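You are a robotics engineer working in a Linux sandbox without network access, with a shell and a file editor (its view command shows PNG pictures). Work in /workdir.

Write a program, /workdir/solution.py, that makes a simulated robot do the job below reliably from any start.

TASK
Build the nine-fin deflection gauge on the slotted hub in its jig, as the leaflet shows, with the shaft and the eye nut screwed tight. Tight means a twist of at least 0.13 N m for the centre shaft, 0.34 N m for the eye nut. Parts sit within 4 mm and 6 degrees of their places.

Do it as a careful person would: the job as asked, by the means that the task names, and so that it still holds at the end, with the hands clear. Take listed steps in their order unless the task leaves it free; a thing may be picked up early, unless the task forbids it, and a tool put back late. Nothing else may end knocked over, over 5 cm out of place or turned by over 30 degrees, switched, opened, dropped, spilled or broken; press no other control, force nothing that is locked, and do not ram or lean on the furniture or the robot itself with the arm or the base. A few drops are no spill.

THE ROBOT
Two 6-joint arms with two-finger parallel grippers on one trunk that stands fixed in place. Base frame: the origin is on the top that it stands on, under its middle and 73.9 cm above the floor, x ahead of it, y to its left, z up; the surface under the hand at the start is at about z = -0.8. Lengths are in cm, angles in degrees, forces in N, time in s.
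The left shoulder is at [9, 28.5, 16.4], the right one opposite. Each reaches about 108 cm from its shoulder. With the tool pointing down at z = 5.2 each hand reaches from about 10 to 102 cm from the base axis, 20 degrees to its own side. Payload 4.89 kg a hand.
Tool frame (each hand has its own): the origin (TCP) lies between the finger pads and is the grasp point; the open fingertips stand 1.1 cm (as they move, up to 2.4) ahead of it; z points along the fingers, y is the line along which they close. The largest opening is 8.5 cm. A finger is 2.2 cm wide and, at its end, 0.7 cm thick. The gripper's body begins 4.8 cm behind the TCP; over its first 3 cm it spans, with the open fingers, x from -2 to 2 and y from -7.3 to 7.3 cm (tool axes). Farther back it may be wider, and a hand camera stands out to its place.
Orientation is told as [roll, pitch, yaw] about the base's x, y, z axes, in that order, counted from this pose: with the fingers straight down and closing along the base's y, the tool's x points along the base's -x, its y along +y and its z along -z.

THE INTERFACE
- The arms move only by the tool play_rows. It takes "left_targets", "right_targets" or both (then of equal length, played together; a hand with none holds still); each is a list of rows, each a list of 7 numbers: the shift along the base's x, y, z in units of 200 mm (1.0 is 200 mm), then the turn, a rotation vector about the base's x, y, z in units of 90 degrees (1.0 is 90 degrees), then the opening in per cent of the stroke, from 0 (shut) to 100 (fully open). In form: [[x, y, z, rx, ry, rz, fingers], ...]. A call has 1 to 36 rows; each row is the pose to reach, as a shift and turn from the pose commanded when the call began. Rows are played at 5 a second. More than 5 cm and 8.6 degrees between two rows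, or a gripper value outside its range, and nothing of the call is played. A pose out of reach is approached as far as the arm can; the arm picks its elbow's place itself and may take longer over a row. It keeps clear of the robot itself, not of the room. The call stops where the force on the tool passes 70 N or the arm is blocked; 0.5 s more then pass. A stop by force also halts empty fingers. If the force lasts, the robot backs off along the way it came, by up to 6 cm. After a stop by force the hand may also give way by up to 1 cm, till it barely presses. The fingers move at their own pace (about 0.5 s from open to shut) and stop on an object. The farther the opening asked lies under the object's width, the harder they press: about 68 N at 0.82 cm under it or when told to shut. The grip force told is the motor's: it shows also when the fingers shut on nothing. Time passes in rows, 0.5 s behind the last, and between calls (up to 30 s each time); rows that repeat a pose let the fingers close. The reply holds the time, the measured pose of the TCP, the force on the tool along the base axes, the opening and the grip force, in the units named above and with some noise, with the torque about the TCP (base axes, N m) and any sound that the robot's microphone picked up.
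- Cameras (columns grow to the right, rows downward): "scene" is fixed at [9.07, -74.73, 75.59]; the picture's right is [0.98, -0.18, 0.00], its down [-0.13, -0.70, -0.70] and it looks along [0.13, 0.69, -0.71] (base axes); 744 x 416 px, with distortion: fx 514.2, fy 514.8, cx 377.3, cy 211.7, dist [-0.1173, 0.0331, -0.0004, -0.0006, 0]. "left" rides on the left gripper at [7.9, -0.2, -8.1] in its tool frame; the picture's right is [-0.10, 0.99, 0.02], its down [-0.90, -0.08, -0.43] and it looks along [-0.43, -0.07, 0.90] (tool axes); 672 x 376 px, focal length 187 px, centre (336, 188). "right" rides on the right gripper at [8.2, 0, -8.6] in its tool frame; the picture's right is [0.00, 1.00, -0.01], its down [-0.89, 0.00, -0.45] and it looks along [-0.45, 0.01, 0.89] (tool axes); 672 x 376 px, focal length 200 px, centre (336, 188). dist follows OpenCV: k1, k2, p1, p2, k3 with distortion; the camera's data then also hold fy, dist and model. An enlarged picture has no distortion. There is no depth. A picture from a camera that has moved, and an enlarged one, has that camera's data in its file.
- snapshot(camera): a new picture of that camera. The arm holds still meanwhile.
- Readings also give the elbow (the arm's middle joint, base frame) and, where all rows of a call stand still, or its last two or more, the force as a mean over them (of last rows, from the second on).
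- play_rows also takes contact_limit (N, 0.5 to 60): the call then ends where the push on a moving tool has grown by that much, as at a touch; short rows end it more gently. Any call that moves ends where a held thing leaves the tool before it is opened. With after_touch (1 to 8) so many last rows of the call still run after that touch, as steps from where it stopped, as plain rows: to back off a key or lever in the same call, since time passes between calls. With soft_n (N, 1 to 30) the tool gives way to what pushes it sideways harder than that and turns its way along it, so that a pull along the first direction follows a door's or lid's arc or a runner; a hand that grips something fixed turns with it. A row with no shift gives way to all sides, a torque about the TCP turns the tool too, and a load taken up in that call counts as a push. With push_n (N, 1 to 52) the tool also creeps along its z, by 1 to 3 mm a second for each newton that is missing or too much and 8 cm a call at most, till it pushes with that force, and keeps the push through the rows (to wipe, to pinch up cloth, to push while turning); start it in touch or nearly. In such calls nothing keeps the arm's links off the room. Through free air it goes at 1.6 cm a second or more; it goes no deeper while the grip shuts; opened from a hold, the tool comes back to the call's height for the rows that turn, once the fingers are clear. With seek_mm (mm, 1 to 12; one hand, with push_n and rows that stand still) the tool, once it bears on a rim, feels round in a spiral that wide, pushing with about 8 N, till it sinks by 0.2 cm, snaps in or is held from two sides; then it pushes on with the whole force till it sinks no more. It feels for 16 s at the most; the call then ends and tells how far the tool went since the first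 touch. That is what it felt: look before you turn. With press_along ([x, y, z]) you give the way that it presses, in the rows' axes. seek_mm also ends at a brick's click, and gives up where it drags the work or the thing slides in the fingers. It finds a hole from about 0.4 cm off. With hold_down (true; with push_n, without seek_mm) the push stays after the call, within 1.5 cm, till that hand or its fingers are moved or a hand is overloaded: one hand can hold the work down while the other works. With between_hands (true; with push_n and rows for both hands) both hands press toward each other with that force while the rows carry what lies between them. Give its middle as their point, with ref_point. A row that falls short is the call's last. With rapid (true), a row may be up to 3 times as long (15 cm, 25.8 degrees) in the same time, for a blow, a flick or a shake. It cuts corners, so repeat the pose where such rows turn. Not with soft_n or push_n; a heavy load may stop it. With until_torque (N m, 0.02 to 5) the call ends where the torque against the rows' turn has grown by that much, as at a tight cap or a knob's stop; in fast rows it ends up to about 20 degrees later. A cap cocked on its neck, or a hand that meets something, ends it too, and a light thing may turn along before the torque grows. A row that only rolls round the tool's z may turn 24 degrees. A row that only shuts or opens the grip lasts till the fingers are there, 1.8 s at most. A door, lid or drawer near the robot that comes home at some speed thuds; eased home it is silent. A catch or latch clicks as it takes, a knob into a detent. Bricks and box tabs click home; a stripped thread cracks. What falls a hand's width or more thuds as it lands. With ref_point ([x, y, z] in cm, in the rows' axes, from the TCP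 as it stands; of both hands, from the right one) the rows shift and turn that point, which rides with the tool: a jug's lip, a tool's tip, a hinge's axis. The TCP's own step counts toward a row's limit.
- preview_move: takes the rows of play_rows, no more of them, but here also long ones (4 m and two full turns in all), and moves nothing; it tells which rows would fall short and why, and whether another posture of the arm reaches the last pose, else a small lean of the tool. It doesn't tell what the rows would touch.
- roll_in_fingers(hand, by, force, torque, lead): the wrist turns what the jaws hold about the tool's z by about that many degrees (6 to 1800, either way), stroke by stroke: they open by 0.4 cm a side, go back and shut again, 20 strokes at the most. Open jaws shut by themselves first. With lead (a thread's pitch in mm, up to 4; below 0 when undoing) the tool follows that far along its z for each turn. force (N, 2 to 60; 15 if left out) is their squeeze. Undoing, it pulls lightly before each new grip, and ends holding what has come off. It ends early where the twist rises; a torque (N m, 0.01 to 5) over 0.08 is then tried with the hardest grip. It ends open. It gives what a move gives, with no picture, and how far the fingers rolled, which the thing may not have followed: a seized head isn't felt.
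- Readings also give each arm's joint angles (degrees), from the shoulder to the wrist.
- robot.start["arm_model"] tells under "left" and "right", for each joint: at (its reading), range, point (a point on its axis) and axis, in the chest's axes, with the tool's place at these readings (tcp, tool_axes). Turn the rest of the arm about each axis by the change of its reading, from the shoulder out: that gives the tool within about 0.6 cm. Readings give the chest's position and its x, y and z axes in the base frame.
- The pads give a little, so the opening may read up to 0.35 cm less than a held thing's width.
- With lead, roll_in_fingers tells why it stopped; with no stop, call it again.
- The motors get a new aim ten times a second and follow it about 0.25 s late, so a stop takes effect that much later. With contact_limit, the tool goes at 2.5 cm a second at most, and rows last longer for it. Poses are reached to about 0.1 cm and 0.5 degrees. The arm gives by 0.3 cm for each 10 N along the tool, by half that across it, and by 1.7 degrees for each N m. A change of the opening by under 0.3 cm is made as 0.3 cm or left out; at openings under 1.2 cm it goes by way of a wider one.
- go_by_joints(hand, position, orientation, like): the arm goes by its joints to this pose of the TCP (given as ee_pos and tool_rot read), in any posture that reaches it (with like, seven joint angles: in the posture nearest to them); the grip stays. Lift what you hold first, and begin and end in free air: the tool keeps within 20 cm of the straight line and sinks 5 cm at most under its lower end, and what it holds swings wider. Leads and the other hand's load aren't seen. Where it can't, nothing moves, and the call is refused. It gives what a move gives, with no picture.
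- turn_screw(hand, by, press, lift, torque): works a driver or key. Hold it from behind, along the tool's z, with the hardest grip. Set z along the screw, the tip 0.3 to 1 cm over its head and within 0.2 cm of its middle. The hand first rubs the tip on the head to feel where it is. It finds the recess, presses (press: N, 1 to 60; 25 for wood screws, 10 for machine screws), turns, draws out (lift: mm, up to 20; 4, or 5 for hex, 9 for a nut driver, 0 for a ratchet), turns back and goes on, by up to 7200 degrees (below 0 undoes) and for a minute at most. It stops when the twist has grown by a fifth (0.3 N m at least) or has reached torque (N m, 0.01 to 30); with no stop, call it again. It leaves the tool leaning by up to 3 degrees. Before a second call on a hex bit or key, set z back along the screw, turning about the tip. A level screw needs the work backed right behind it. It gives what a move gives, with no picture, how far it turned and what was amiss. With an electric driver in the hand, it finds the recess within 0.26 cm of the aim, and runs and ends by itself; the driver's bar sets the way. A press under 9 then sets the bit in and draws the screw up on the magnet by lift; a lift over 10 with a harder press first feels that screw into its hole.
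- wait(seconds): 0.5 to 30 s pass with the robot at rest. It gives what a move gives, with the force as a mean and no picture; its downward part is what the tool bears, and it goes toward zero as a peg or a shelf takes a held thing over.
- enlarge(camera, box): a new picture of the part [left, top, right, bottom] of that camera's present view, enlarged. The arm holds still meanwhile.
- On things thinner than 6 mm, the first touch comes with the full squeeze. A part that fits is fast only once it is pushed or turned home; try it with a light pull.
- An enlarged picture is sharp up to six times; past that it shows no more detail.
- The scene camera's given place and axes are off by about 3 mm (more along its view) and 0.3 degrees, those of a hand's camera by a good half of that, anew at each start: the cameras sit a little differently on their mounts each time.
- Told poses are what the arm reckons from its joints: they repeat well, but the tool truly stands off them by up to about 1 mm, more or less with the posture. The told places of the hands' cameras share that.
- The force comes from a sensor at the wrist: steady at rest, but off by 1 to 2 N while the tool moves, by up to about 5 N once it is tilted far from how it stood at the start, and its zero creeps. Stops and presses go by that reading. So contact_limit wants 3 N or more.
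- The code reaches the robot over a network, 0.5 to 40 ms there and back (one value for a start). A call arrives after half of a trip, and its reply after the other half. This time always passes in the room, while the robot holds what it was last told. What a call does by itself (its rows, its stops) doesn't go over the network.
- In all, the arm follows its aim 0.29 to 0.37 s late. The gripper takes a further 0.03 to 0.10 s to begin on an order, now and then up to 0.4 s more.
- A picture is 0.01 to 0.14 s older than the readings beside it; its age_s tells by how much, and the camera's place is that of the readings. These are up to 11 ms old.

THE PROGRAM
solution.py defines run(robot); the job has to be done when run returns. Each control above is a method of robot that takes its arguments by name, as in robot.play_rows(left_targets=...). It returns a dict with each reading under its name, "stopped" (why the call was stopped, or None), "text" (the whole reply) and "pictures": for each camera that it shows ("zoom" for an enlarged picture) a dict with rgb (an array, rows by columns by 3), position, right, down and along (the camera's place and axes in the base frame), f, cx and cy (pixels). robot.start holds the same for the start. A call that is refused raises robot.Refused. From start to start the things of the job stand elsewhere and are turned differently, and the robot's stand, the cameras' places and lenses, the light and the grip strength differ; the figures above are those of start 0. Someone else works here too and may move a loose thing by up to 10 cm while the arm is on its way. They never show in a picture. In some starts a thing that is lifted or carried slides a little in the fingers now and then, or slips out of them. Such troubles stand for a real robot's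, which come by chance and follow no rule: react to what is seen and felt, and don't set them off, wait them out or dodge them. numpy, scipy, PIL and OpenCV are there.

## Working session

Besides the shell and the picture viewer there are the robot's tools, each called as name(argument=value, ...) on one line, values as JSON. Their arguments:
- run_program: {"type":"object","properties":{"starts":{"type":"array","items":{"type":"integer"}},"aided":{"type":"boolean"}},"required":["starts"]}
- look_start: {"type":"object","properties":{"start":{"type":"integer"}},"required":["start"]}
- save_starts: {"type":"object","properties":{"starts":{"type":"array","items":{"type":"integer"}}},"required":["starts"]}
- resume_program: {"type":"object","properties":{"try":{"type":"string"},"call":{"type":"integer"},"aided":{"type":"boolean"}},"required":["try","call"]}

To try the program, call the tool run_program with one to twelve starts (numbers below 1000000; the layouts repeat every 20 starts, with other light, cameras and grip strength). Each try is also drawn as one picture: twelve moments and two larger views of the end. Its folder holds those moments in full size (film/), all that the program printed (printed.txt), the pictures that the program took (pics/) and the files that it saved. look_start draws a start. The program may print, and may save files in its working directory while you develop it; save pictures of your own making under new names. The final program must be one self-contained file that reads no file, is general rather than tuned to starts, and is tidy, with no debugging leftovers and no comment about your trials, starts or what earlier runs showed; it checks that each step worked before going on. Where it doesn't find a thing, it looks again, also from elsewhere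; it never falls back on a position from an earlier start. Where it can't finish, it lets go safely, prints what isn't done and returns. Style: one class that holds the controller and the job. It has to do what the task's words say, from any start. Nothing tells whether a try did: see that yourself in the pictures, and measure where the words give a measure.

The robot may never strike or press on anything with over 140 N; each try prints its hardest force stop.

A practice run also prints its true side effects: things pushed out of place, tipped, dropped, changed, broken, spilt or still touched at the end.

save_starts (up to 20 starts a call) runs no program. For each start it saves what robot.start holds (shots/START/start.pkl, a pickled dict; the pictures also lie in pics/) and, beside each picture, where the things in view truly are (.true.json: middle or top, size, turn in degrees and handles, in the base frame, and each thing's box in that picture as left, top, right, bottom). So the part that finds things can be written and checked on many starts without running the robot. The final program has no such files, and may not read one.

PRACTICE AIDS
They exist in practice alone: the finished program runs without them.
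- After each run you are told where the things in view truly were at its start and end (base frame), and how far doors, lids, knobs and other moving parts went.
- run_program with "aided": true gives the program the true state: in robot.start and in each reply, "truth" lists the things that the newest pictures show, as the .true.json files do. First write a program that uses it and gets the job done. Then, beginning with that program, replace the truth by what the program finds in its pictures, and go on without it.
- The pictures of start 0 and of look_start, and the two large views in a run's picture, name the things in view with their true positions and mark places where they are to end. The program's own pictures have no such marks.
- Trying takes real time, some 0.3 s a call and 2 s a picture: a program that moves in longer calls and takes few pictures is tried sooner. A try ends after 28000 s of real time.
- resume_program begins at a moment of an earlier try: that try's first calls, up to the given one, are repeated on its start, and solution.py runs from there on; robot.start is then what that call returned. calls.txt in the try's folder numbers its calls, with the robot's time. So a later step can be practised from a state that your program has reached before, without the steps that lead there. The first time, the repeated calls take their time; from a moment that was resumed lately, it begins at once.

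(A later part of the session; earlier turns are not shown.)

```bash
cd /workdir && cat dev/p3.py
```

```text
# ---------------------------------------------------------------- the arms

HANDS = ('left', 'right')
OTHER = {'left': 'right', 'right': 'left'}
INWARD = {'left': -1, 'right': 1}
SHOULDER = {hand: np.array([6., -42. * INWARD[hand], 16.4]) for hand in HANDS}
UPPER_ARM, FOREARM, WRIST_ASIDE, WRIST_AHEAD, TOOL_LENGTH = 42.5, 39.2, 13.4, 10., 24.2
STROKE = 8.5
FINGERS_DOWN = np.diag([-1., 1., -1.])


def downward(yaw, tilt=0.):
    return turn(UP, yaw) @ turn(LEFT, tilt) @ FINGERS_DOWN


def fingertip(opening):
    """How far the fingertips stand ahead of the TCP."""
    return np.sqrt(5.7 ** 2 - (opening / 2 - .62) ** 2) - 3.3


def posture(hand, p, R):
    """A pose in the arm's own terms: azimuth, stretch, height, and the wrist's pitch, roll and spin."""
    wrist = p - TOOL_LENGTH * R[:, 2] - SHOULDER[hand]
    radius = max(norm(wrist[:2]), WRIST_ASIDE + .1)
    azimuth = bearing(wrist) - INWARD[hand] * np.degrees(np.arcsin(WRIST_ASIDE / radius))
    angles = Rotation.from_matrix(turn(UP, -azimuth) @ R @ FINGERS_DOWN).as_euler('YXZ', degrees=True)
    return np.r_[wrap(azimuth), np.sqrt(radius ** 2 - WRIST_ASIDE ** 2), p[2], angles]


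def poses(hand, q):
    """The tool's places and axes for rows of postures."""
    R = turn(UP, q[:, 0]) @ Rotation.from_euler('YXZ', q[:, 3:], degrees=True).as_matrix() @ FINGERS_DOWN
    p = SHOULDER[hand] + q[:, 1:2] * heading(q[:, 0]) + WRIST_ASIDE * heading(q[:, 0] + 90 * INWARD[hand])
    return (p + TOOL_LENGTH * R[:, :, 2]) * LEVEL + q[:, 2:3] * UP, R


def wrist_in_plane(q):
    """How far ahead of and above the shoulder the forearm ends."""
    pitch, roll = np.radians(q[:, 3:5].T)
    return (q[:, 1] - WRIST_AHEAD * np.cos(pitch),
            q[:, 2] + TOOL_LENGTH * np.cos(pitch) * np.cos(roll) + WRIST_AHEAD * np.sin(pitch) - SHOULDER['left'][2])


def overreach(q):
    ahead, above = wrist_in_plane(q)
    return np.maximum(ahead - np.sqrt(np.maximum((UPPER_ARM + FOREARM - .7) ** 2 - above ** 2, 0)), 0)


def arm_angles(q):
    """The upper arm's lean and the elbow's bend."""
    ahead, above = wrist_in_plane(q)
    span = np.clip(np.hypot(ahead, above), 4, UPPER_ARM + FOREARM - 1e-6)
    lean = np.arctan2(ahead, above) - np.arccos((span ** 2 + UPPER_ARM ** 2 - FOREARM ** 2) / (2 * span * UPPER_ARM))
    return np.degrees([lean, np.arccos((span ** 2 - UPPER_ARM ** 2 - FOREARM ** 2) / (2 * UPPER_ARM * FOREARM))])


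def hand_balls(opening):
    """Balls that fill the fingers (first), the gripper and its camera, in the tool's axes."""
    tip, half = fingertip(opening), opening / 2
    fingers = [(x * (1.1 - r), y * (half + r), tip - back, r) for x, y, (back, r) in
               product((1, -1), (1, -1), ((.4, .4), (1.2, .5), (2.2, .65), (3.3, .7)))]
    links = [(0, y * across, z, r) for y, (across, z, r) in
             product((1, -1), ((half + 1.9, tip - 4.6, 1.4), (2.9 + .6 * half, tip - 6.6, 1.9),
                               (4.2 + .25 * half, -7, 2), (1.5, -6.8, 2), (4.3, -9.5, 2)))]
    body = [(0, 0, -12, 4), (0, 0, -15, 4.4), (0, 0, -19, 4.2), (0, 0, -24.2, 4.5),
            (8.2, 0, -9, 2.1), (5.5, 0, -12, 2), (-4.3, 0, -12.5, 2.2)]
    return np.array(fingers + links + body)


FINGERS, LOWER_ARM, TRUNK = np.s_[:16], np.s_[:43], np.s_[-10:]
STAND = np.array([(0, 0, 1, 6), (0, 0, 8, 6)] + [(2 - z / 5, 0, z, 3.) for z in range(14, 100, 4)]
                 + [(6, y, z, 7.) for y in (42, -42) for z in (2, 9, 16)])


def arm_balls(hand, q, opening, load=np.zeros((0, 4))):
    """For rows of postures, balls that fill the arm from the fingertips to the shoulder, and its load."""
    p, R = poses(hand, q)
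    out, aside = heading(q[:, 0]), heading(q[:, 0] + 90 * INWARD[hand])
    ahead, above = wrist_in_plane(q)
    lean = np.radians(arm_angles(q)[0])[:, None]
    wrist = SHOULDER[hand] + ahead[:, None] * out + above[:, None] * UP
    upper = UPPER_ARM * (np.sin(lean) * out + np.cos(lean) * UP)
    elbow = SHOULDER[hand] + upper
    links = ([((wrist + WRIST_ASIDE * aside + p - TOOL_LENGTH * R[:, :, 2]) / 2, 4.2)]
             + [(wrist + d * aside, 5) for d in (WRIST_ASIDE, 6.5, -.5)]
             + [(wrist + t * (elbow - wrist), 4.2) for t in np.arange(1, 7) / 7]
             + [(elbow + d * aside, 6) for d in (2.7, 14.5)]
             + [(SHOULDER[hand] + 13.8 * aside + t * upper, 5.2) for t in np.arange(1, 6) / 6]
             + [(SHOULDER[hand] + d * aside, 6) for d in (6, 11, 15.8)])
    links = np.stack([np.c_[centre, np.full(len(q), r)] for centre, r in links], 1)

    def carried(balls):
        return np.concatenate([p[:, None] + balls[:, :3] @ R.transpose(0, 2, 1),
                               np.broadcast_to(balls[:, 3:], (len(q), len(balls), 1))], 2)
    return np.concatenate([carried(hand_balls(opening)), links], 1), carried(load)


def gaps(balls, others):
    """For each ball, the gap to the nearest of the others."""
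    squares = (balls[..., :3] ** 2).sum(-1)[..., None] + (others[:, :3] ** 2).sum(1) - 2 * balls[..., :3] @ others[:, :3].T
    return (np.sqrt(abs(squares)) - others[:, 3]).min(-1) - balls[..., 3]


# ---------------------------------------------------------------- the room

CEILING = 36
CYLINDERS = {'hub': [(5.6, -6.3, 0), (1.6, 0, .7), (.5, 0, 2.2), (8.6, -6.3, -4.8)],
             'shaft': [(1.3, 0, 11.6), (.75, 11.6, 16.8)], 'cap': [(5.6, 0, 2.4), (1.6, 0, 4.1)],
             'washer': [(1.75, 0, .5)], 'collar': [(2.05, 0, .9)], 'nut': [(1.4, 0, 1.4)], 'spot': [(1, -1, 1)]}
BOXES = {'fin': [((0, -.3, 0), (2.3, .3, 14.3)), ((0, -.3, 2.2), (5.15, .3, 12.1))],
         'rack': [((-3.2, -2.8, -.8), (5.4, 2.8, 1.85))], 'nut': [((-2.3, -.5, 1.4), (2.3, .5, 5.9))]}


def block_gap(excess):
    return norm(np.maximum(excess, 0)) + np.minimum(excess.max(-1), 0)


def thing_gaps(balls, parts):
    """For each ball, the gap to the nearest of these things, if that is under 6 cm."""
    flat = balls.reshape(-1, 4)
    gap = np.full(len(flat), 6.)
    for part in parts:
        near = np.flatnonzero(norm(flat[:, :3] - part.p) < 26 + flat[:, 3])
        q = (flat[near, :3] - part.p) @ part.R
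        excesses = [np.c_[norm(q[:, :2]) - r * part.size[0], np.maximum(low * part.size[2] - q[:, 2], q[:, 2] - high * part.size[2])]
                    for r, low, high in CYLINDERS.get(part.kind, ())]
        excesses += [np.maximum(low * part.size - q, q - high * part.size) for low, high in BOXES.get(part.kind, ())]
        for excess in excesses:
            gap[near] = np.minimum(gap[near], block_gap(excess) - flat[near, 3])
    return gap.reshape(balls.shape[:-1])


def hulls(part):
    """The corners of the blocks that enclose the thing."""
    rim = heading(np.arange(12) * 30.)
    return ([at(part, np.concatenate([r * rim + z * UP for z in ends])) for r, *ends in CYLINDERS.get(part.kind, ())]
            + [at(part, list(product(*zip(*box)))) for box in BOXES.get(part.kind, ())])


def bare_wood(view, z):
    """The pixels that have the colour of the bench top."""
    red, green, blue = cv2.split(np.log(blur(view.rgb.astype(np.float32), .8) + 3))
    hues = red - blue, green - (red + blue) / 2
    middle = np.array([5, -40, z]), (45, 80), 1
    valid = from_above(view, unblocked(view), *middle) > 0
    counts, *edges = np.histogram2d(*[from_above(view, hue, *middle)[valid] for hue in hues], 80, ((.1, 1.7), (-.4, .4)))
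    cell = np.unravel_index(blur(counts, 2.5).argmax(), counts.shape)
    warm, tint = (hue - edge[i:i + 2].mean() for hue, edge, i in zip(hues, edges, cell))
    mask = ((warm > -.16) & (warm < .22) & (abs(tint) < .08)).astype(np.uint8)
    return cv2.morphologyEx(cv2.medianBlur(mask, 3), cv2.MORPH_OPEN, np.ones((5, 5))) * unblocked(view)


def room_map(views, z, parts):
    """From each 1 cm cell the distance to anything unknown, and from each column that to the bench's edge.

    A cell is free if any view shows bare bench through it.
    """
    floor, cells = CORNER + z * UP, EXTENT[:2]
    wood = sum(from_above(view, view.wood, floor, cells, 1) for view in views) >= 2
    labels = ndimage.label(ndimage.binary_opening(wood, iterations=2))[0]
    top = np.argwhere(labels == np.bincount(labels[labels > 0]).argmax())[:, ::-1]
    bench = cv2.fillConvexPoly(np.zeros(wood.shape, np.uint8), cv2.boxPoints(cv2.minAreaRect(top)).round().astype(np.int32), 1)
    inside = ndimage.distance_transform_edt(bench) - ndimage.distance_transform_edt(1 - bench)
    clear, covered = np.zeros((2, EXTENT[2], *wood.shape), np.uint8)
    for view in views:
        lens = np.array([[view.f, 0, view.centre[0]], [0, view.f, view.centre[1]], [0, 0, 1]])
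        other = cv2.warpPerspective((inside > 1.5).astype(np.uint8), lens @ view.axes.T @ np.c_[AHEAD, LEFT, floor - view.eye],
                                    view.wood.shape[::-1]) * unblocked(view) * (1 - view.wood)
        for corners in (corners for part in parts for corners in hulls(part)):
            pixels = cv2.convexHull(np.clip(project(view, corners), -9999, 9999).round().astype(np.int32))
            cv2.polylines(cv2.fillConvexPoly(other, pixels, 0), [pixels], True, 0, 5)
        marks = np.dstack([cv2.erode(view.wood, None), other])
        for level in range(min(CEILING, int(view.eye[2] - z - 3))):
            layer = from_above(view, marks, floor + level * UP, cells, 1)
            clear[level] += layer[..., 0]
            covered[level] += layer[..., 1]
    taken = (clear == 0) & (covered >= 3)
    labels = ndimage.label(taken)[0]
    taken = np.isin(labels, labels[0][taken[0]])
    taken[0] = False
    return Record(floor=floor, inside=inside, distance=ndimage.distance_transform_edt(~taken).astype(np.float32))


def room_gaps(room, balls):
    """For each ball, the gap to unknown things and that to the bench's edge, where a wall may stand."""
    cell = np.moveaxis(balls[..., 2::-1] - room.floor[::-1], -1, 0)
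    return [ndimage.map_coordinates(grid, cell[-grid.ndim:], order=1, mode='nearest') - balls[..., 3]
            for grid in (room.distance, room.inside)]
```

```bash
cd /workdir && cat dev/t.py dev/data.py dev/lib0.py dev/kin.py dev/log.py; cat tmp/t1.py tmp/t7.py tmp/t9.py
```

```text
import sys,os,time; sys.path.insert(0,'/workdir/dev')
from data import *
for _f in ('p1','p2','p3','p4'):
    if os.path.exists(f'/workdir/dev/{_f}.py'): exec(compile(open(f'/workdir/dev/{_f}.py').read(),f'/workdir/dev/{_f}.py','exec'))
np.set_printoptions(precision=3,suppress=True,linewidth=170)
def V(n,kinds,hand=None,err=None,run='012'):
    out=[]
    for q in views(n,kinds,run):
        if hand and q['hand']!=hand: continue
        v=view_of(q,q['hand'],q['R']); v.truth=q['truth']; v.tcp=q['tcp']; v.w=q['w']; v.tag=q['tag'][0]
        if err is not None: remount(v,err[q['hand']])
        v.blind=np.concatenate([arm_balls(v.hand,posture(v.hand,v.tcp,v.tool)[None],v.w)[0][0],arm_balls(OTHER[v.hand],posture(OTHER[v.hand],np.array([34,36.*INWARD[v.hand],40]),downward(0.))[None],8.5)[0][0],STAND]); v.blind=v.blind[norm(v.blind[:,:3]-v.eye)>v.blind[:,3]+1]
        out.append(v)
    return out
def facts(n,run='012'):
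    T=truth(n,run); g=lambda s:[t for t in T if t['name']==s]
    S=g('nose cap')[0]['size'][0]/11.16; K=g('centre shaft')[0]['size'][2]/16.8
    return g,np.array([S,S,K]),g('red collar')[0]['foot_top_z'][0]
def overlay(parts,v,size=420,others=(),dots=True):
    k=size/max(v.rgb.shape[:2]); im=cv2.resize(v.rgb,None,fx=k,fy=k,interpolation=cv2.INTER_CUBIC)
    im=np.clip(im*min(2.2,210/np.percentile(im,98)),0,255).astype(np.uint8)
    for part in parts if dots else ():
        P,T,A=seen_edges(part,v,others)
        for u in (project(v,P)+.5)*k-.5: cv2.circle(im,(int(round(u[0]*16)),int(round(u[1]*16))),10,(0,255,0),-1,cv2.LINE_AA,4)
    return im
NAMES={'cap':'nose cap','shaft':'centre shaft','washer':'brass washer','collar':'red collar','nut':'eye nut','fin':'gauge fin'}
def true_thing(k,t,size):
    c=np.array(t['centre'])
    if k=='nut':
        a=np.radians(t['tilt']); ax=heading(t['yaw']-90.)*np.sin(a)+UP*np.cos(a); R=frame(ax,np.cross(UP,ax)); return thing(k,c-ax*3*size[2],R,size)
    if k=='fin': return thing(k,c-heading(t['yaw'])*FIN_WIDTH/2*size[0]-UP*FIN_HEIGHT/2*size[2],turn(UP,t['yaw']),size)
    return thing(k,[*c[:2],t['foot_top_z'][0]],AXES,size)
import pickle,json,cv2,numpy as np,glob
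def views(n,kinds=None,run='012'):
    d=sorted(glob.glob(f'/workdir/runs/{run}_start{n}'))[-1]
    out=[]
    with open(d+'/views.pkl','rb') as F:
        while True:
            try: q=pickle.load(F)
            except EOFError: break
            if kinds and q['tag'][0] not in kinds: continue
            q['rgb']=cv2.imdecode(q['rgb'],1)
            for k in('position','right','down','along'): q[k]=np.array(q[k],float)
            out.append(q)
    return out
def truth(n,run='012'):
    d=sorted(glob.glob(f'/workdir/runs/{run}_start{n}'))[-1]
    return json.load(open(d+'/truth.json'))
def grid(ims,cols,scale=1):
    ims=[cv2.resize(i,None,fx=scale,fy=scale,interpolation=cv2.INTER_AREA) for i in ims]
    H=max(i.shape[0] for i in ims); W=max(i.shape[1] for i in ims)
    ims=[np.pad(i if i.ndim==3 else np.dstack([i]*3),((0,H-i.shape[0]+2),(0,W-i.shape[1]+2),(0,0))) for i in ims]
    ims+=[ims[0]*0]*(-len(ims)%cols)
    return np.vstack([np.hstack(ims[k:k+cols]) for k in range(0,len(ims),cols)])
def save(f,im): cv2.imwrite('/workdir/tmp/'+f,np.clip(im,0,255).astype(np.uint8)[:,:,::-1] if im.ndim==3 else im)
import time, pickle
import numpy as np, cv2
from scipy.spatial.transform import Rotation as Rot
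R0=np.diag([-1.,1.,-1.])
def rpy(r,p,y): return Rot.from_euler('xyz',[r,p,y],degrees=True).as_matrix()@R0
def tool(yaw,pitch=0.): return rpy(0,pitch,yaw)
def wrap(a): return (a+180)%360-180
class B:
    def __init__(s,robot):
        s.r=robot; s.st=dict(robot.start); s.grip={h:min(100,s.st[h+'_grip_width']/8.5*100) for h in('left','right')}; s.n=0
        for h in s.grip:
            if s.st[h+'_grasp_force']>5: s.grip[h]=0
    def up(s,r,tag=None,h=None):
        s.st.update({k:v for k,v in r.items() if k!='pictures'})
        if tag:
            extra=[l for l in r['text'].split('\n') if not l.startswith(('left_','right_','chest','t:','left joints','right joints'))]
            print(tag,'t',r.get('t'),'stop:',r['stopped'],*( [r.get(h+k) for k in('_ee_pos','_tool_rot','_contact_force','_torque','_grip_width','_grasp_force')] if h else []),extra)
        return r
    def pos(s,h): return np.array(s.st[h+'_ee_pos'],float)
    def rot(s,h): return rpy(*s.st[h+'_tool_rot'])
    def move(s,h,p=None,R=None,grip=None,step=4.,turn=8.,tag=None,hold=0,dyaw=None,**kw):
        d=np.zeros(3) if p is None else np.array(p,float)-s.pos(h)
        w=np.zeros(3) if R is None else Rot.from_matrix(R@s.rot(h).T).as_rotvec(degrees=True)
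        if dyaw is not None: w=np.array([0,0,dyaw*1.])
        if grip is not None: s.grip[h]=grip/8.5*100
        n=max(1,int(np.ceil(max(np.linalg.norm(d)/step,np.linalg.norm(w)/turn))))
        k=0
        while k<n:
            m=min(36-hold,n-k)
            rows=[[*(d*(i+1)/n/20),*(w*(i+1)/n/90),s.grip[h]] for i in range(m)]
            k+=m
            if k==n: rows+=[rows[-1]]*hold
            r=s.up(s.r.play_rows(**{h+'_targets':[[float(x) for x in q] for q in rows]},**kw),tag,h)
            if r['stopped']:
                if not tag: print('STOP',h,r['stopped'],s.pos(h))
                break
        return r
    def rel(s,h,d,**kw): return s.move(h,s.pos(h)+d,**kw)
    def snap(s,c,name=None):
        r=s.r.snapshot(camera=c); s.truth=r.get('truth'); p=r['pictures'][c]; return p
    def zoom(s,c,pic,P,z):
        u=proj(pic,P); H,W=pic['rgb'].shape[:2]; w,hh=W/z/2,H/z/2
        x=np.clip(u[0],w,W-w); y=np.clip(u[1],hh,H-hh)
        r=s.r.enlarge(camera=c,box=[float(x-w),float(y-hh),float(x+w),float(y+hh)]); s.truth=r.get('truth'); return r['pictures']['zoom']
def proj(c,P):
    d=np.array(P,float)-c['position']; z=d@c['along']; x=d@c['right']/z; y=d@c['down']/z
    if 'dist' in c:
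        r2=x*x+y*y; k=1+c['dist'][0]*r2+c['dist'][1]*r2*r2; x=x*k; y=y*k
    return np.stack([c['f']*x+c['cx'],c.get('fy',c['f'])*y+c['cy']],-1)
BASE = {'left': np.array([6., 42., 16.4]), 'right': np.array([6., -42., 16.4])}
SIDE = {'left': 1, 'right': -1}
UP = np.array([0., 0., 1.])
def heading(a): return np.array([np.cos(np.radians(a)), np.sin(np.radians(a)), 0.])
def turn(axis, a): return Rot.from_rotvec(np.asarray(axis, float) * a, degrees=True).as_matrix()
def posture(hand, p, R):
    w = p - 24.2 * R[:, 2] - BASE[hand]
    r = max(np.hypot(w[0], w[1]), 13.5)
    az = np.degrees(np.arctan2(w[1], w[0]) + SIDE[hand] * np.arcsin(13.4 / r))
    pitch, roll, spin = Rot.from_matrix(turn(UP, -az) @ R @ R0).as_euler('YXZ', degrees=True)
    return np.array([az, np.sqrt(r * r - 13.4 ** 2), p[2], pitch, roll, spin])
def pose_of(hand, q):
    R = turn(UP, q[0]) @ Rot.from_euler('YXZ', q[3:], degrees=True).as_matrix() @ R0
    p = BASE[hand] + q[1] * heading(q[0]) - SIDE[hand] * 13.4 * heading(q[0] + 90) + 24.2 * R[:, 2]
    return np.array([p[0], p[1], q[2]]), R
class C(B):
    def T(s,name,near=None):
        l=[t for t in s.st['truth'] if t['name']==name]
        if near is not None: return min(l,key=lambda t:np.linalg.norm(np.array(t['centre'])-near))
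        return l
    def up(s,r,tag=None,h=None):
        B.up(s,r)
        ex=[l[:200] for l in r['text'].split('\n') if not l.startswith(('left_','right_','chest','t:','left joints','right joints')) and 'as much as was asked' not in l]
        if tag or ex: print(tag,r.get('t'),*([r.get(h+k) for k in('_ee_pos','_tool_rot','_contact_force','_torque','_grip_width','_grasp_force')] if h else []),bool(r['stopped']),ex)
        return r
    def swing(s,h,p,R,grip=None):
        if grip is not None: s.grip[h]=grip/8.5*100
        p0,Ra=s.pos(h),s.rot(h); a,b=posture(h,p0,Ra),posture(h,np.array(p,float),R)
        P=[pose_of(h,a+(b-a)*t) for t in np.linspace(0,1,21)]
        n=int(np.ceil(20*max(max(np.linalg.norm(u[0]-v[0])/4.5,np.degrees(Rot.from_matrix(u[1]@v[1].T).magnitude())/8.2) for u,v in zip(P,P[1:]))))
        P=[pose_of(h,a+(b-a)*t) for t in np.linspace(0,1,max(n,1)+1)[1:]]
        for k in range(0,len(P),20):
            rows=[[*map(float,(u-p0)/20),*map(float,Rot.from_matrix(U@Ra.T).as_rotvec(degrees=True)/90),s.grip[h]] for u,U in P[k:k+20]]
            r=s.up(s.r.play_rows(**{h+'_targets':rows})); p0,Ra=P[k:k+20][-1]
        return r
    def go(s,h,p,R,z=34,grip=None):
        q=s.pos(h)
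        if q[2]<z-1: s.move(h,[q[0],q[1],z])
        s.swing(h,[p[0],p[1],max(z,p[2])],R,grip); s.move(h,p,R,hold=1)
        if p[2]<z: s.move(h,p,R,hold=1)
    def inhand(s,h,name,tag):
        t=s.T(name,s.pos(h)+[0,0,-4]); d=s.rot(h).T@(np.array(t['centre'])-s.pos(h))
        print('   ',tag,s.st['t'],name,d.round(2),t['centre'],'yaw',t['yaw'],'tilt',t['tilt'],'w',s.st[h+'_grip_width'],s.st[h+'_grasp_force'])
def frame(z,x):
    z=np.array(z,float); z/=np.linalg.norm(z); x=np.array(x,float); x-=z*(x@z); x/=np.linalg.norm(x); return np.stack([x,np.cross(z,x),z],1)
LOG=open("log.txt","w")
def print(*a): LOG.write(" ".join(map(str,a))+"\n"); LOG.flush()
exec(open('/workdir/dev/t.py').read())
out={};ims=[];rng=np.random.default_rng(0)
for n in range(100,110):
    g,size,z0=facts(n); h=g('slotted hub')[0]; out[n]={}
    for hand in('left','right'):
        if n==105 and hand=='right': out[n][hand]=np.zeros(6); continue
        t0=time.time()
        hub0=thing('hub',[*h['centre'][:2],z0+6.4*size[2]],turn(UP,h['yaw']-90.),size)
        hub=moved(hub0,rng.normal(0,.2,3),turn(UP,2.))
        P=cut(V(n,['calib'],hand),hub,1)
        each=[fit(search([hub],[p],lattice(1,.1),.1),[p],[1,1,1,0,0,5],.3) for p in P]
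        err=mounting_error([(p,e.p) for p,e in zip(P,each)])
        lk=min(likeness(e,[p])[0] for p,e in zip(P,each))
        for p in P: remount(p,err)
        hub=fit(search([moved(hub,UP*z) for z in(-.4,0,.4)],P[:4],lattice(1,.1),.1),P[:4],[1,1,1,0,0,5,.05],.4)
        ind=np.array([fit(hub,[p],[1,1,0,0,0,5],.15).p-hub.p for p in P])
        print(n,hand,'d',hub.p-hub0.p,'yaw %.2f'%bearing((hub.R@hub0.R.T)[:,0]),'S %.3f'%(hub.size[0]/size[0]),'err',err,'like %.2f %.2f'%(lk,likeness(hub,P[:4])[0]),'ind %.3f %.3f'%(abs(ind[:4]).max(),abs(ind).max()),'%.1fs'%(time.time()-t0))
        out[n][hand]=err; out[n]['hub'+hand]=vars(hub)
    if n in(100,102,108): ims+=[overlay([hub],P[0],900)[150:650,200:700]]
pickle.dump(out,open('tmp/cal.pkl','wb')); save('a.png',grid(ims,3))
exec(open('/workdir/dev/t.py').read())
cal=pickle.load(open('tmp/cal.pkl','rb'))
for n in map(int,sys.argv[1:]):
    g,size,z0=facts(n); t0=time.time(); h=g('slotted hub')[0]
    H=hub_candidates(V(n,['survey'])); print(n,'hub',[round(float(norm((c.p-h['centre'])[:2])),1) for c in H[:8]],'%.1f'%((bearing(H[0].R[:,0])-h['yaw']+110)%40-20),'%.1fs'%(time.time()-t0))
    for hand in('left','right')[:1 if n==105 else 2]:
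        hub=Record(**cal[n]['hub'+hand]); z=bench_height(V(n,['calib'],hand,cal[n]),hub.p-UP*6.4,1.5); print('  table %.2f K %.3f'%(z-z0,(hub.p[2]-z)/6.4/size[2]))
    sv=V(n,['survey'],err=cal[n]); K=size[2]
    def lying(a): ax=heading(a)*np.cos(.2)-UP*np.sin(.2); return thing('nut',UP*(z0+1.35*size[0]),frame(ax,np.cross(UP,ax)),size)
    for k,G,hs,cnt in (('cap',[thing('cap',UP*z0,AXES,size)],[1.85*K,4.1*K],4),('washer',[thing('washer',UP*z0,AXES,size)],[.4*K],8),('collar',[thing('collar',UP*z0,AXES,size)],[.7*K],6),
                   ('shaft',[thing('shaft',UP*(z0+1.2*K),AXES,size)],[12.8*K,16.5*K,18*K],6),('nut',[lying(a) for a in np.arange(0,360,15.)],[.8],6),
                   ('fin',[thing('fin',UP*(z0+.8*K),turn(UP,a),size) for a in np.arange(0,360,7.5)],[15.06*K,13.25*K],24)):
        t0=time.time(); C=candidates(sv,G,[z0+x for x in hs],cnt); t1=time.time(); T=[true_thing(k,t,size) for t in g(NAMES[k])]; s=[]
        for c in C:
            P=cut(sorted(sv,key=lambda v:norm(v.eye-c.p))[:16],c,.5); c2=fit(c,P,[.5,.5,.2,0,0,5*(k in('nut','fin'))],.3); d=min(norm((c2.p-t.p)[:2]) for t in T)
            s.append('%s%.2f'%('*' if d<.4 else '~' if d<4 else '',likeness(c2,P)[0]))
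        print('  ',k,' '.join(s),'%.1fs %.1fs'%(t1-t0,time.time()-t1),flush=True)
exec(open('/workdir/dev/t.py').read())
cal=pickle.load(open('tmp/cal.pkl','rb')); ims=[]
for n in (100,101,102,103,104,106,107,108,109):
    g,size,z0=facts(n); W=V(n,['wide'],err=cal[n]); t0=time.time()
    for v in W: v.wood=bare_wood(v,z0)
    parts=[true_thing(k,t,size) for k in NAMES for t in g(NAMES[k])]+[Record(**cal[n]['hubleft'])]
    parts+=[thing('rack',p.p,p.R,p.size) for p in parts if p.kind=='fin']
    room=room_map(W,z0,parts); print(n,'%.1f'%(time.time()-t0),[(local(min([p for p in parts if p.kind=='fin'],key=lambda p:norm(p.p-t['centre'])),np.array(t['centre']))).round(1) for t in g('fin holder')])
    H=((room.distance==0)*np.arange(50)[:,None,None]).max(0); im=cv2.applyColorMap((H*7).astype(np.uint8),cv2.COLORMAP_JET)[:,:,::-1].copy(); im[room.inside<0]//=3
    im=cv2.resize(im,None,fx=4,fy=4,interpolation=0)
    for t in [t for t in truth(n) if 'size' in t]:
        b=cv2.boxPoints((tuple((np.array(t['centre'][:2])-CORNER[:2]+.5)*4),tuple(np.array(t['size'][:2])*4),t['yaw'])); cv2.polylines(im,[b.astype(np.int32)],True,(255,255,255) if t['name'] not in list(NAMES.values())+['fin holder'] else (120,120,120),1)
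    ims.append(im.transpose(1,0,2)[::-1,::-1])
save('a.png',grid(ims,3))
```

```bash
cd /workdir && cat dev/e4.py dev/e6.py dev/e7.py dev/e8.py; ls runs; ls runs/012_start100
```

```text
BASE={'left':np.array([6,42.]),'right':np.array([6,-42.])}
def azim(h,p):
    d=np.array(p[:2])-BASE[h]; return np.degrees(np.arctan2(d[1],d[0])+(1 if h=='left' else -1)*np.arcsin(13.4/max(13.5,np.linalg.norm(d))))
def uv(a): return np.array([np.cos(np.radians(a)),np.sin(np.radians(a)),0])
class A(B):
    def T(s,name,near=None):
        l=[t for t in s.st['truth'] if t['name']==name]
        if near is not None: return min(l,key=lambda t:np.linalg.norm(np.array(t['centre'])-near))
        return l
    def go(s,h,p,yaw,z=32,grip=None):
        q=s.pos(h)
        if q[2]<z-1: s.move(h,[q[0],q[1],z])
        y0=azim(h,q)+wrap(s.st[h+'_tool_rot'][2]-azim(h,q)); y1=azim(h,p)+wrap(yaw-azim(h,p))
        s.move(h,[p[0],p[1],max(z,p[2])],dyaw=y1-y0,grip=grip); s.move(h,p,tool(yaw)); s.move(h,p,tool(yaw),hold=1)
    def use(s,h):
        o='left' if h=='right' else 'right'; p=[32,42 if o=='left' else -42,36]
        if np.linalg.norm(s.pos(o)-p)>2: s.go(o,p,0,z=36)
    def inhand(s,h,name,tag):
        t=s.T(name,s.pos(h)+[0,0,-4]); d=s.rot(h).T@(np.array(t['centre'])-s.pos(h))
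        print('   ',tag,name,d.round(2),'yaw',round(wrap(t['yaw']-s.st[h+'_tool_rot'][2])),'tilt',t['tilt'],'w',s.st[h+'_grip_width'],s.st[h+'_grasp_force'])
    def up(s,r,tag=None,h=None):
        if r['stopped']: r['stopped']=r['stopped'][:70]
        B.up(s,r)
        ex=[l[:150] for l in r['text'].split('\n') if not l.startswith(('left_','right_','chest','t:','left joints','right joints')) and 'as much as was asked' not in l]
        if tag or ex: print(tag,r.get('t'),*([r.get(h+k) for k in('_ee_pos','_contact_force','_grip_width')] if h else []),bool(r['stopped']),ex)
        return r
    def hub(s):
        if not hasattr(s,'H'): s.H=np.array([33,0,4.6])
        for z in (8,4,2):
            s.zoom('scene',s.sc,s.H,z); l=[t for t in s.truth if t['name']=='slotted hub']
            if not l:
                for h in('right','left'):
                    p=s.snap(h); s.zoom(h,p,s.H,z); l=l or [t for t in s.truth if t['name']=='slotted hub']
            if l: s.H=np.array(l[0]['centre']); s.hy=l[0]['yaw']-90; s.htop=l[0]['foot_top_z'][1]; return
def run(robot):
    b=A(robot); b.sc=b.snap('scene'); b.up(robot.wait(seconds=.5))
    sh=b.T('centre shaft')[0]; K=sh['size'][2]/16.8; S=b.T('nose cap')[0]['size'][0]/11.16; z0=b.T('red collar')[0]['foot_top_z'][0]
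    h='left' if sh['centre'][1]>5 else 'right'; b.use(h); b.go(h,[35,0,36],0); b.hub(); H=b.H*[1,1,0]; top=z0+6.4*K
    c=np.array(sh['centre']); zg=sh['foot_top_z'][1]-4.1; L=zg-sh['foot_top_z'][0]
    b.go(h,[c[0],c[1],zg+8],0,grip=5); b.move(h,[c[0],c[1],zg],contact_limit=5); b.move(h,grip=1.2); b.rel(h,[0,0,3],step=1); b.inhand(h,'centre shaft','up')
    b.go(h,H+[0,0,b.htop+L+.5],0,z=36); b.inhand(h,'centre shaft','over')
    b.rel(h,[0,0,-2.5],contact_limit=6,step=.2,tag='touch')
    for i in range(3):
        r=b.up(robot.roll_in_fingers(hand=h,by=1800,force=20,torque=0.25,lead=1.5),'roll',h)
        if r['stopped']: break
    b.move(h,grip=5); b.rel(h,[0,0,9]); b.hub(); H=b.H*[1,1,0]
    slots=[b.hy+40*i for i in range(9)]
    for f in sorted(b.T('gauge fin'),key=lambda t:t['centre'][1]):
        c=np.array(f['centre']); opts=[]
        for h in('left','right'):
            for fl in (0,180):
              for sl in slots:
                if abs(wrap(f['yaw']+180+fl-azim(h,c)))<172 and abs(wrap(sl+180+fl-azim(h,H+4*uv(sl))))<172: opts.append((np.linalg.norm(c[:2]-BASE[h])+fl-abs(wrap(sl+180-azim(h,H)))*.01,h,fl,sl))
        _,h,fl,sl=min(opts); slots.remove(sl); b.use(h); print('FIN',h,fl,sl)
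        g=c*[1,1,0]-uv(f['yaw'])*.2*S+[0,0,f['foot_top_z'][1]-1.2]
        b.go(h,g+[0,0,4.5],f['yaw']+180+fl,grip=2.2); b.move(h,g,contact_limit=5); b.move(h,grip=0); b.rel(h,[0,0,3],step=1); b.inhand(h,'gauge fin','up')
        g=H+uv(sl)*(4.735-.2)*S+[0,0,top+12.45*K-1.2]
        b.go(h,g+[0,0,2.4*K],sl+180+fl,z=z0+24*K+14.3*K+1); b.inhand(h,'gauge fin','over')
        b.move(h,g+[0,0,-.4],contact_limit=8,step=.3); print('   short',round(b.pos(h)[2]-g[2],2),b.st[h+'_contact_force'])
        b.move(h,grip=1.25); b.rel(h,[0,0,5],step=1.5)
    print([(t['centre'],t['yaw'],t['tilt']) for t in b.T('gauge fin')])
    for name,w,dz,seat in(('nose cap',3.2*S,4.1*K-1.6*K,17.0),('brass washer',3.4*S,.08,21.1),('red collar',4.1*S,.1,21.6)):
        t=b.T(name)[0]; c=np.array(t['centre']); h=min(BASE,key=lambda h:abs(np.linalg.norm(c[:2]-BASE[h])-50)); b.use(h); y=azim(h,c)
        zg=z0+dz+2.3
        b.go(h,[c[0],c[1],zg+5],y,grip=w+2); b.move(h,[c[0],c[1],zg],contact_limit=5,tag='down'); b.move(h,grip=w-1,tag='shut'); b.rel(h,[0,0,3],step=1); b.inhand(h,name,'up')
        if name=='nose cap' and LOOK:
            b.go(h,[45,8,45],0); o='right'; b.move(o,[45,-20,25],tool(90)); b.move(o,[45,-12,30],tool(75,-90)); p=b.snap(o); b.zoom(o,p,b.pos(h)-[0,0,3],3); b.move(o,[45,-25,34],tool(75)); b.use(h)
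        zs=z0+seat*K+dz+2.3
        b.go(h,H+[0,0,z0+24.4*K+dz+2.3],azim(h,H),z=34); b.inhand(h,name,'over'); p=b.snap(h); b.zoom(h,p,b.pos(h)-[0,0,3],2.5)
        b.move(h,H+[0,0,zs-.4],contact_limit=8,step=.3); print('   short',round(b.pos(h)[2]-zs,2),b.st[h+'_contact_force'])
        b.move(h,grip=w+2); b.rel(h,[0,0,7],step=2); print(b.T(name))
    b.zoom('scene',b.sc,H+[0,0,14],3)
LOOK=True
def run(robot):
    b=C(robot); sc=b.snap('scene'); b.up(robot.wait(seconds=.5)); h,o='right','left'
    t=b.T('eye nut')[0]; c=np.array(t['centre']); d=heading(t['yaw']-90); ax=d*np.cos(np.radians(11.5))-UP*np.sin(np.radians(11.5))
    sh=b.T('centre shaft')[0]; H=np.array(sh['centre'])*[1,1,0]; tip=sh['foot_top_z'][1]; z0=-.2
    ring=c+ax*.72
    b.go(o,[36,36,38],tool(0))
    R=frame(-UP,-d); g=np.array([ring[0],ring[1],z0+2.15])
    b.go(h,g+[0,0,8],R,grip=7); p=b.snap(h); b.zoom(h,p,c,4); b.move(h,g,R,contact_limit=5,tag='down'); b.move(h,grip=3.5,tag='shut'); b.inhand(h,'eye nut','shut')
    b.rel(h,[0,0,5],step=1.5); b.inhand(h,'eye nut','up'); p=b.snap(h); b.zoom(h,p,b.pos(h)-[0,0,1],2.5)
    ringt=R.T@(ring-g); axt=R.T@ax
    M=np.array([36,0,36.]); a=np.radians(55)
    Rh=frame([0,np.sin(a),-np.cos(a)],-UP); ph=M-Rh@ringt; A=Rh@axt
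    print(posture(h,ph,Rh))
    b.go(h,ph,Rh); b.inhand(h,'eye nut','show'); print(b.st['right_joint angles'])
    Ro=frame(-A,[-1,0,0]); print(posture(o,M+A*1,Ro))
    b.go(o,M+A*8,Ro,grip=3); p=b.snap(o); b.zoom(o,p,M,3.5); b.zoom('scene',sc,M,3)
    b.move(o,M+A*1.2,Ro,contact_limit=5,tag='in');  p=b.snap(o); b.zoom(o,p,M,2.5); b.zoom('scene',sc,M,3)
    b.move(o,grip=0,tag='shut'); b.inhand(o,'eye nut','both'); b.move(h,grip=7,tag='open'); b.move(h,ph-Rh[:,2]*8,tag='back'); b.inhand(o,'eye nut','taken')
    b.swing(h,[34,-36,40],tool(0))
    b.go(o,H+[0,0,tip+3.75+1.2+.6],tool(-30),z=36); b.inhand(o,'eye nut','over'); p=b.snap(o); b.zoom(o,p,b.pos(o)-[0,0,3],3); b.zoom('scene',sc,H+[0,0,tip],6)
    b.rel(o,[0,0,-2.2],contact_limit=6,step=.2,tag='touch'); b.inhand(o,'eye nut','on'); b.zoom('scene',sc,H+[0,0,tip],6)
def run(robot):
    b=C(robot); sc=b.snap('scene'); b.up(robot.wait(seconds=.5)); h='left'
    y0=b.st['left_tool_rot'][2]; print(b.st['left_joint angles'])
    def spin(a,rate,dz=0,tag=None,hold=0,**kw):
        n=int(np.ceil(abs(a)/rate)); rows=[[0,0,dz*(i+1)/n/20,0,0,a*(i+1)/n/90,b.grip[h]] for i in range(n)]
        return b.up(robot.play_rows(left_targets=rows+[rows[-1]]*hold,**kw),tag,h)
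    def g(w,tag=None): b.grip[h]=w/.085; b.up(robot.play_rows(left_targets=[[0,0,0,0,0,0,b.grip[h]]]),tag,h)
    spin(-1,5,-.1,'pre')
    a=-90
    for i in range(14):
        r=spin(a,12,a/360*.15,'stroke',until_torque=.15); b.inhand(h,'eye nut','')
        if r['stopped']: break
        g(6.2); spin(180,24); g(0,'shut'); a=-180
    for i in range(40):
        r=spin(-2,2,0,'step',hold=3)
        if i%4==0: b.inhand(h,'eye nut',''); print([(t['name'],t['yaw']) for t in r['truth'] if t['name'] in('centre shaft','slotted hub')])
        if abs(r['left_torque'][2])>1.6: break
    g(6.2); b.inhand(h,'eye nut','end'); b.rel(h,[0,0,8]); b.zoom('scene',sc,[41.9,-.6,24],6)
import json
def run(robot):
    b=C(robot); T={}; N=[3]; idx={}
    def note(r,tag):
        for t in r.get('truth',[]):
            t=dict(t); t.pop('box',None); T.setdefault(t['name']+str([round(x/2) for x in t['centre']]),t)
        for k,p in r['pictures'].items():
            q=dict(p); q['rgb']=cv2.imencode('.png',p['rgb'])[1]; q['tag']=tag; q['hand']=tag[1]; h=tag[1]
            if h!='scene': q['tcp']=b.pos(h); q['R']=b.rot(h); q['w']=b.st[h+'_grip_width']
            q['truth']=r['truth']; pickle.dump(q,F); F.flush()
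        return p
    F=open('views.pkl','wb')
    mount={}
    for h in BASE:
        p=robot.start['pictures'][h]; R=b.rot(h); mount[h]=dict(position=R.T@(p['position']-b.pos(h)),**{k:R.T@p[k] for k in('right','down','along')},f=p['f'],cx=336,cy=188)
    def look(h,P,z,tag):
        u=proj(mount[h],b.rot(h).T@(np.array(P)-b.pos(h))); w,hh=336/z,188/z; x=np.clip(u[0],w,672-w); y=np.clip(u[1],hh,376-hh)
        return note(robot.enlarge(camera=h,box=[float(x-w),float(y-hh),float(x+w),float(y+hh)]),(tag,h))
    park={'left':[34,36,40],'right':[34,-36,40]}
    for h in park: b.move(h,[*b.pos(h)[:2],40],tool(0))
    for h in park: b.swing(h,park[h],tool(0))
    for h,sg in(('right',-1),('left',1)):
        for x,y in((40,36),(40,18),(40,2),(16,4),(24,20),(28,38)):
            b.go(h,[x,sg*y,40],tool(0))
            note(robot.snapshot(camera=h),('wide',h))
            for y0 in(0,90): note(robot.enlarge(camera=h,box=[207,y0,465,y0+144]),('survey',h))
        b.swing(h,park[h],tool(0))
    def get(n): return [t for t in T.values() if t['name']==n]
    sc=robot.start['pictures']['scene']
    for x,y in((35,0),(28,5),(42,-3),(25,15),(30,-8),(40,8)):
        if not get('slotted hub'):
            u=proj(sc,[x,y,5]); note(robot.enlarge(camera='scene',box=[u[0]-20,u[1]-20,u[0]+20,u[1]+20]),('sc','scene'))
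            look('left',[x,y,5],9,'sc')
    json.dump(list(T.values()),open('truth.json','w'))
    hub=get('slotted hub')[0]; sh=b.T('centre shaft')[0]; K=sh['size'][2]/16.8; S=b.T('nose cap')[0]['size'][0]/11.16; z0=b.T('red collar')[0]['foot_top_z'][0]
    H=np.array(hub['centre'])*[1,1,0]; top=z0+6.4*K; Ht=H+UP*top
    def az(h,p): return posture(h,np.array(p,float),tool(0))[0]
    for h in park:
        a=az(h,H)
        for rel,z,tilt in((-135,20,0),(-45,20,0),(45,20,0),(135,20,0),(90,38,0),(90,27,22),(-90,27,22),(-90,38,0)):
            R=tool(a+rel,tilt); b.go(h,Ht-R[:,2]*z,R,z=0); look(h,Ht,4 if z<30 else 6,'calib')
        for n in('centre shaft','nose cap','brass washer','red collar','eye nut'):
            t=b.T(n)[0]; c=np.array(t['centre'])
            if (c[1]>0)!=(h=='left'): continue
            for rel,z in((0,30),(120,24)):
                p=c*[1,1,0]+UP*z; b.go(h,p,tool(az(h,c)+rel),z=30); look(h,c,2.5 if n=='centre shaft' else 4 if n=='nose cap' else 6,n)
                note(robot.snapshot(camera=h),('wide2',h))
        b.go(h,park[h],tool(0))
    slots=[hub['yaw']-90+40*i for i in range(9)]; cur=None
    fins=sorted(b.T('gauge fin'),key=lambda t:t['centre'][1])
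    for f in fins:
        c=np.array(f['centre']); opts=[]
        for h in BASE:
            for fl in (0,180):
              for sl in slots:
                if abs(wrap(f['yaw']+180+fl-az(h,c)))<172 and abs(wrap(sl+180+fl-az(h,H+4*heading(sl))))<172: opts.append((np.linalg.norm(c[:2]-BASE[h][:2])+fl-abs(wrap(sl+180-az(h,H)))*.01,h,fl,sl))
        _,h,fl,sl=min(opts); slots.remove(sl); print('FIN',h,fl,sl,f['centre'])
        if cur and cur!=h: b.go(cur,park[cur],tool(0))
        cur=h; R=tool(f['yaw']+180+fl)
        g=c*[1,1,0]-heading(f['yaw'])*.2*S+[0,0,f['foot_top_z'][1]-1.5]
        b.go(h,g+[0,0,14],R,grip=8.5,z=30); look(h,c,2.5,'finhigh'); b.move(h,g+[0,0,5],R,grip=2.6,hold=1); look(h,c+UP*2,2.5,'finlow'); b.move(h,g,R,contact_limit=5); b.move(h,grip=0); b.inhand(h,'gauge fin','shut')
        b.rel(h,[0,0,3],step=1); b.inhand(h,'gauge fin','up'); look(h,b.pos(h)-UP*3+heading(f['yaw'])*2,2.2,'held')
        zc=z0+38.3*K-.5; b.move(h,[g[0],g[1],zc]); b.inhand(h,'gauge fin','high')
        g=H+heading(sl)*(4.735-.2)*S+[0,0,top+12.45*K-1.5]; R=tool(sl+180+fl)
        b.swing(h,[g[0],g[1],zc],R); b.inhand(h,'gauge fin','there'); b.move(h,g+[0,0,2.6*K],R,hold=1); b.move(h,g+[0,0,2.4*K],R,hold=1); b.inhand(h,'gauge fin','over'); look(h,b.pos(h)-UP*3+heading(sl)*2,2.2,'held')
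        b.move(h,g+[0,0,-.4],contact_limit=8,step=.3); print('   short',round(b.pos(h)[2]-g[2],2),b.st[h+'_contact_force']); b.inhand(h,'gauge fin','in')
        b.move(h,grip=1.25); b.rel(h,[0,0,5],step=1.5)
    print([(t['centre'],t['yaw'],t['tilt']) for t in b.T('gauge fin')])
002_start3
003_start3
005_start3
006_start0
006_start9
007_start3
008_start10
008_start11
008_start13
008_start19
008_start24
008_start7
009_start11
010_start11
011_start11
012_start100
012_start101
012_start102
012_start103
012_start104
012_start105
012_start106
012_start107
012_start108
012_start109
calls.txt
film
film.png
log.txt
pics
printed.txt
solution.py
truth.json
views.pkl
```

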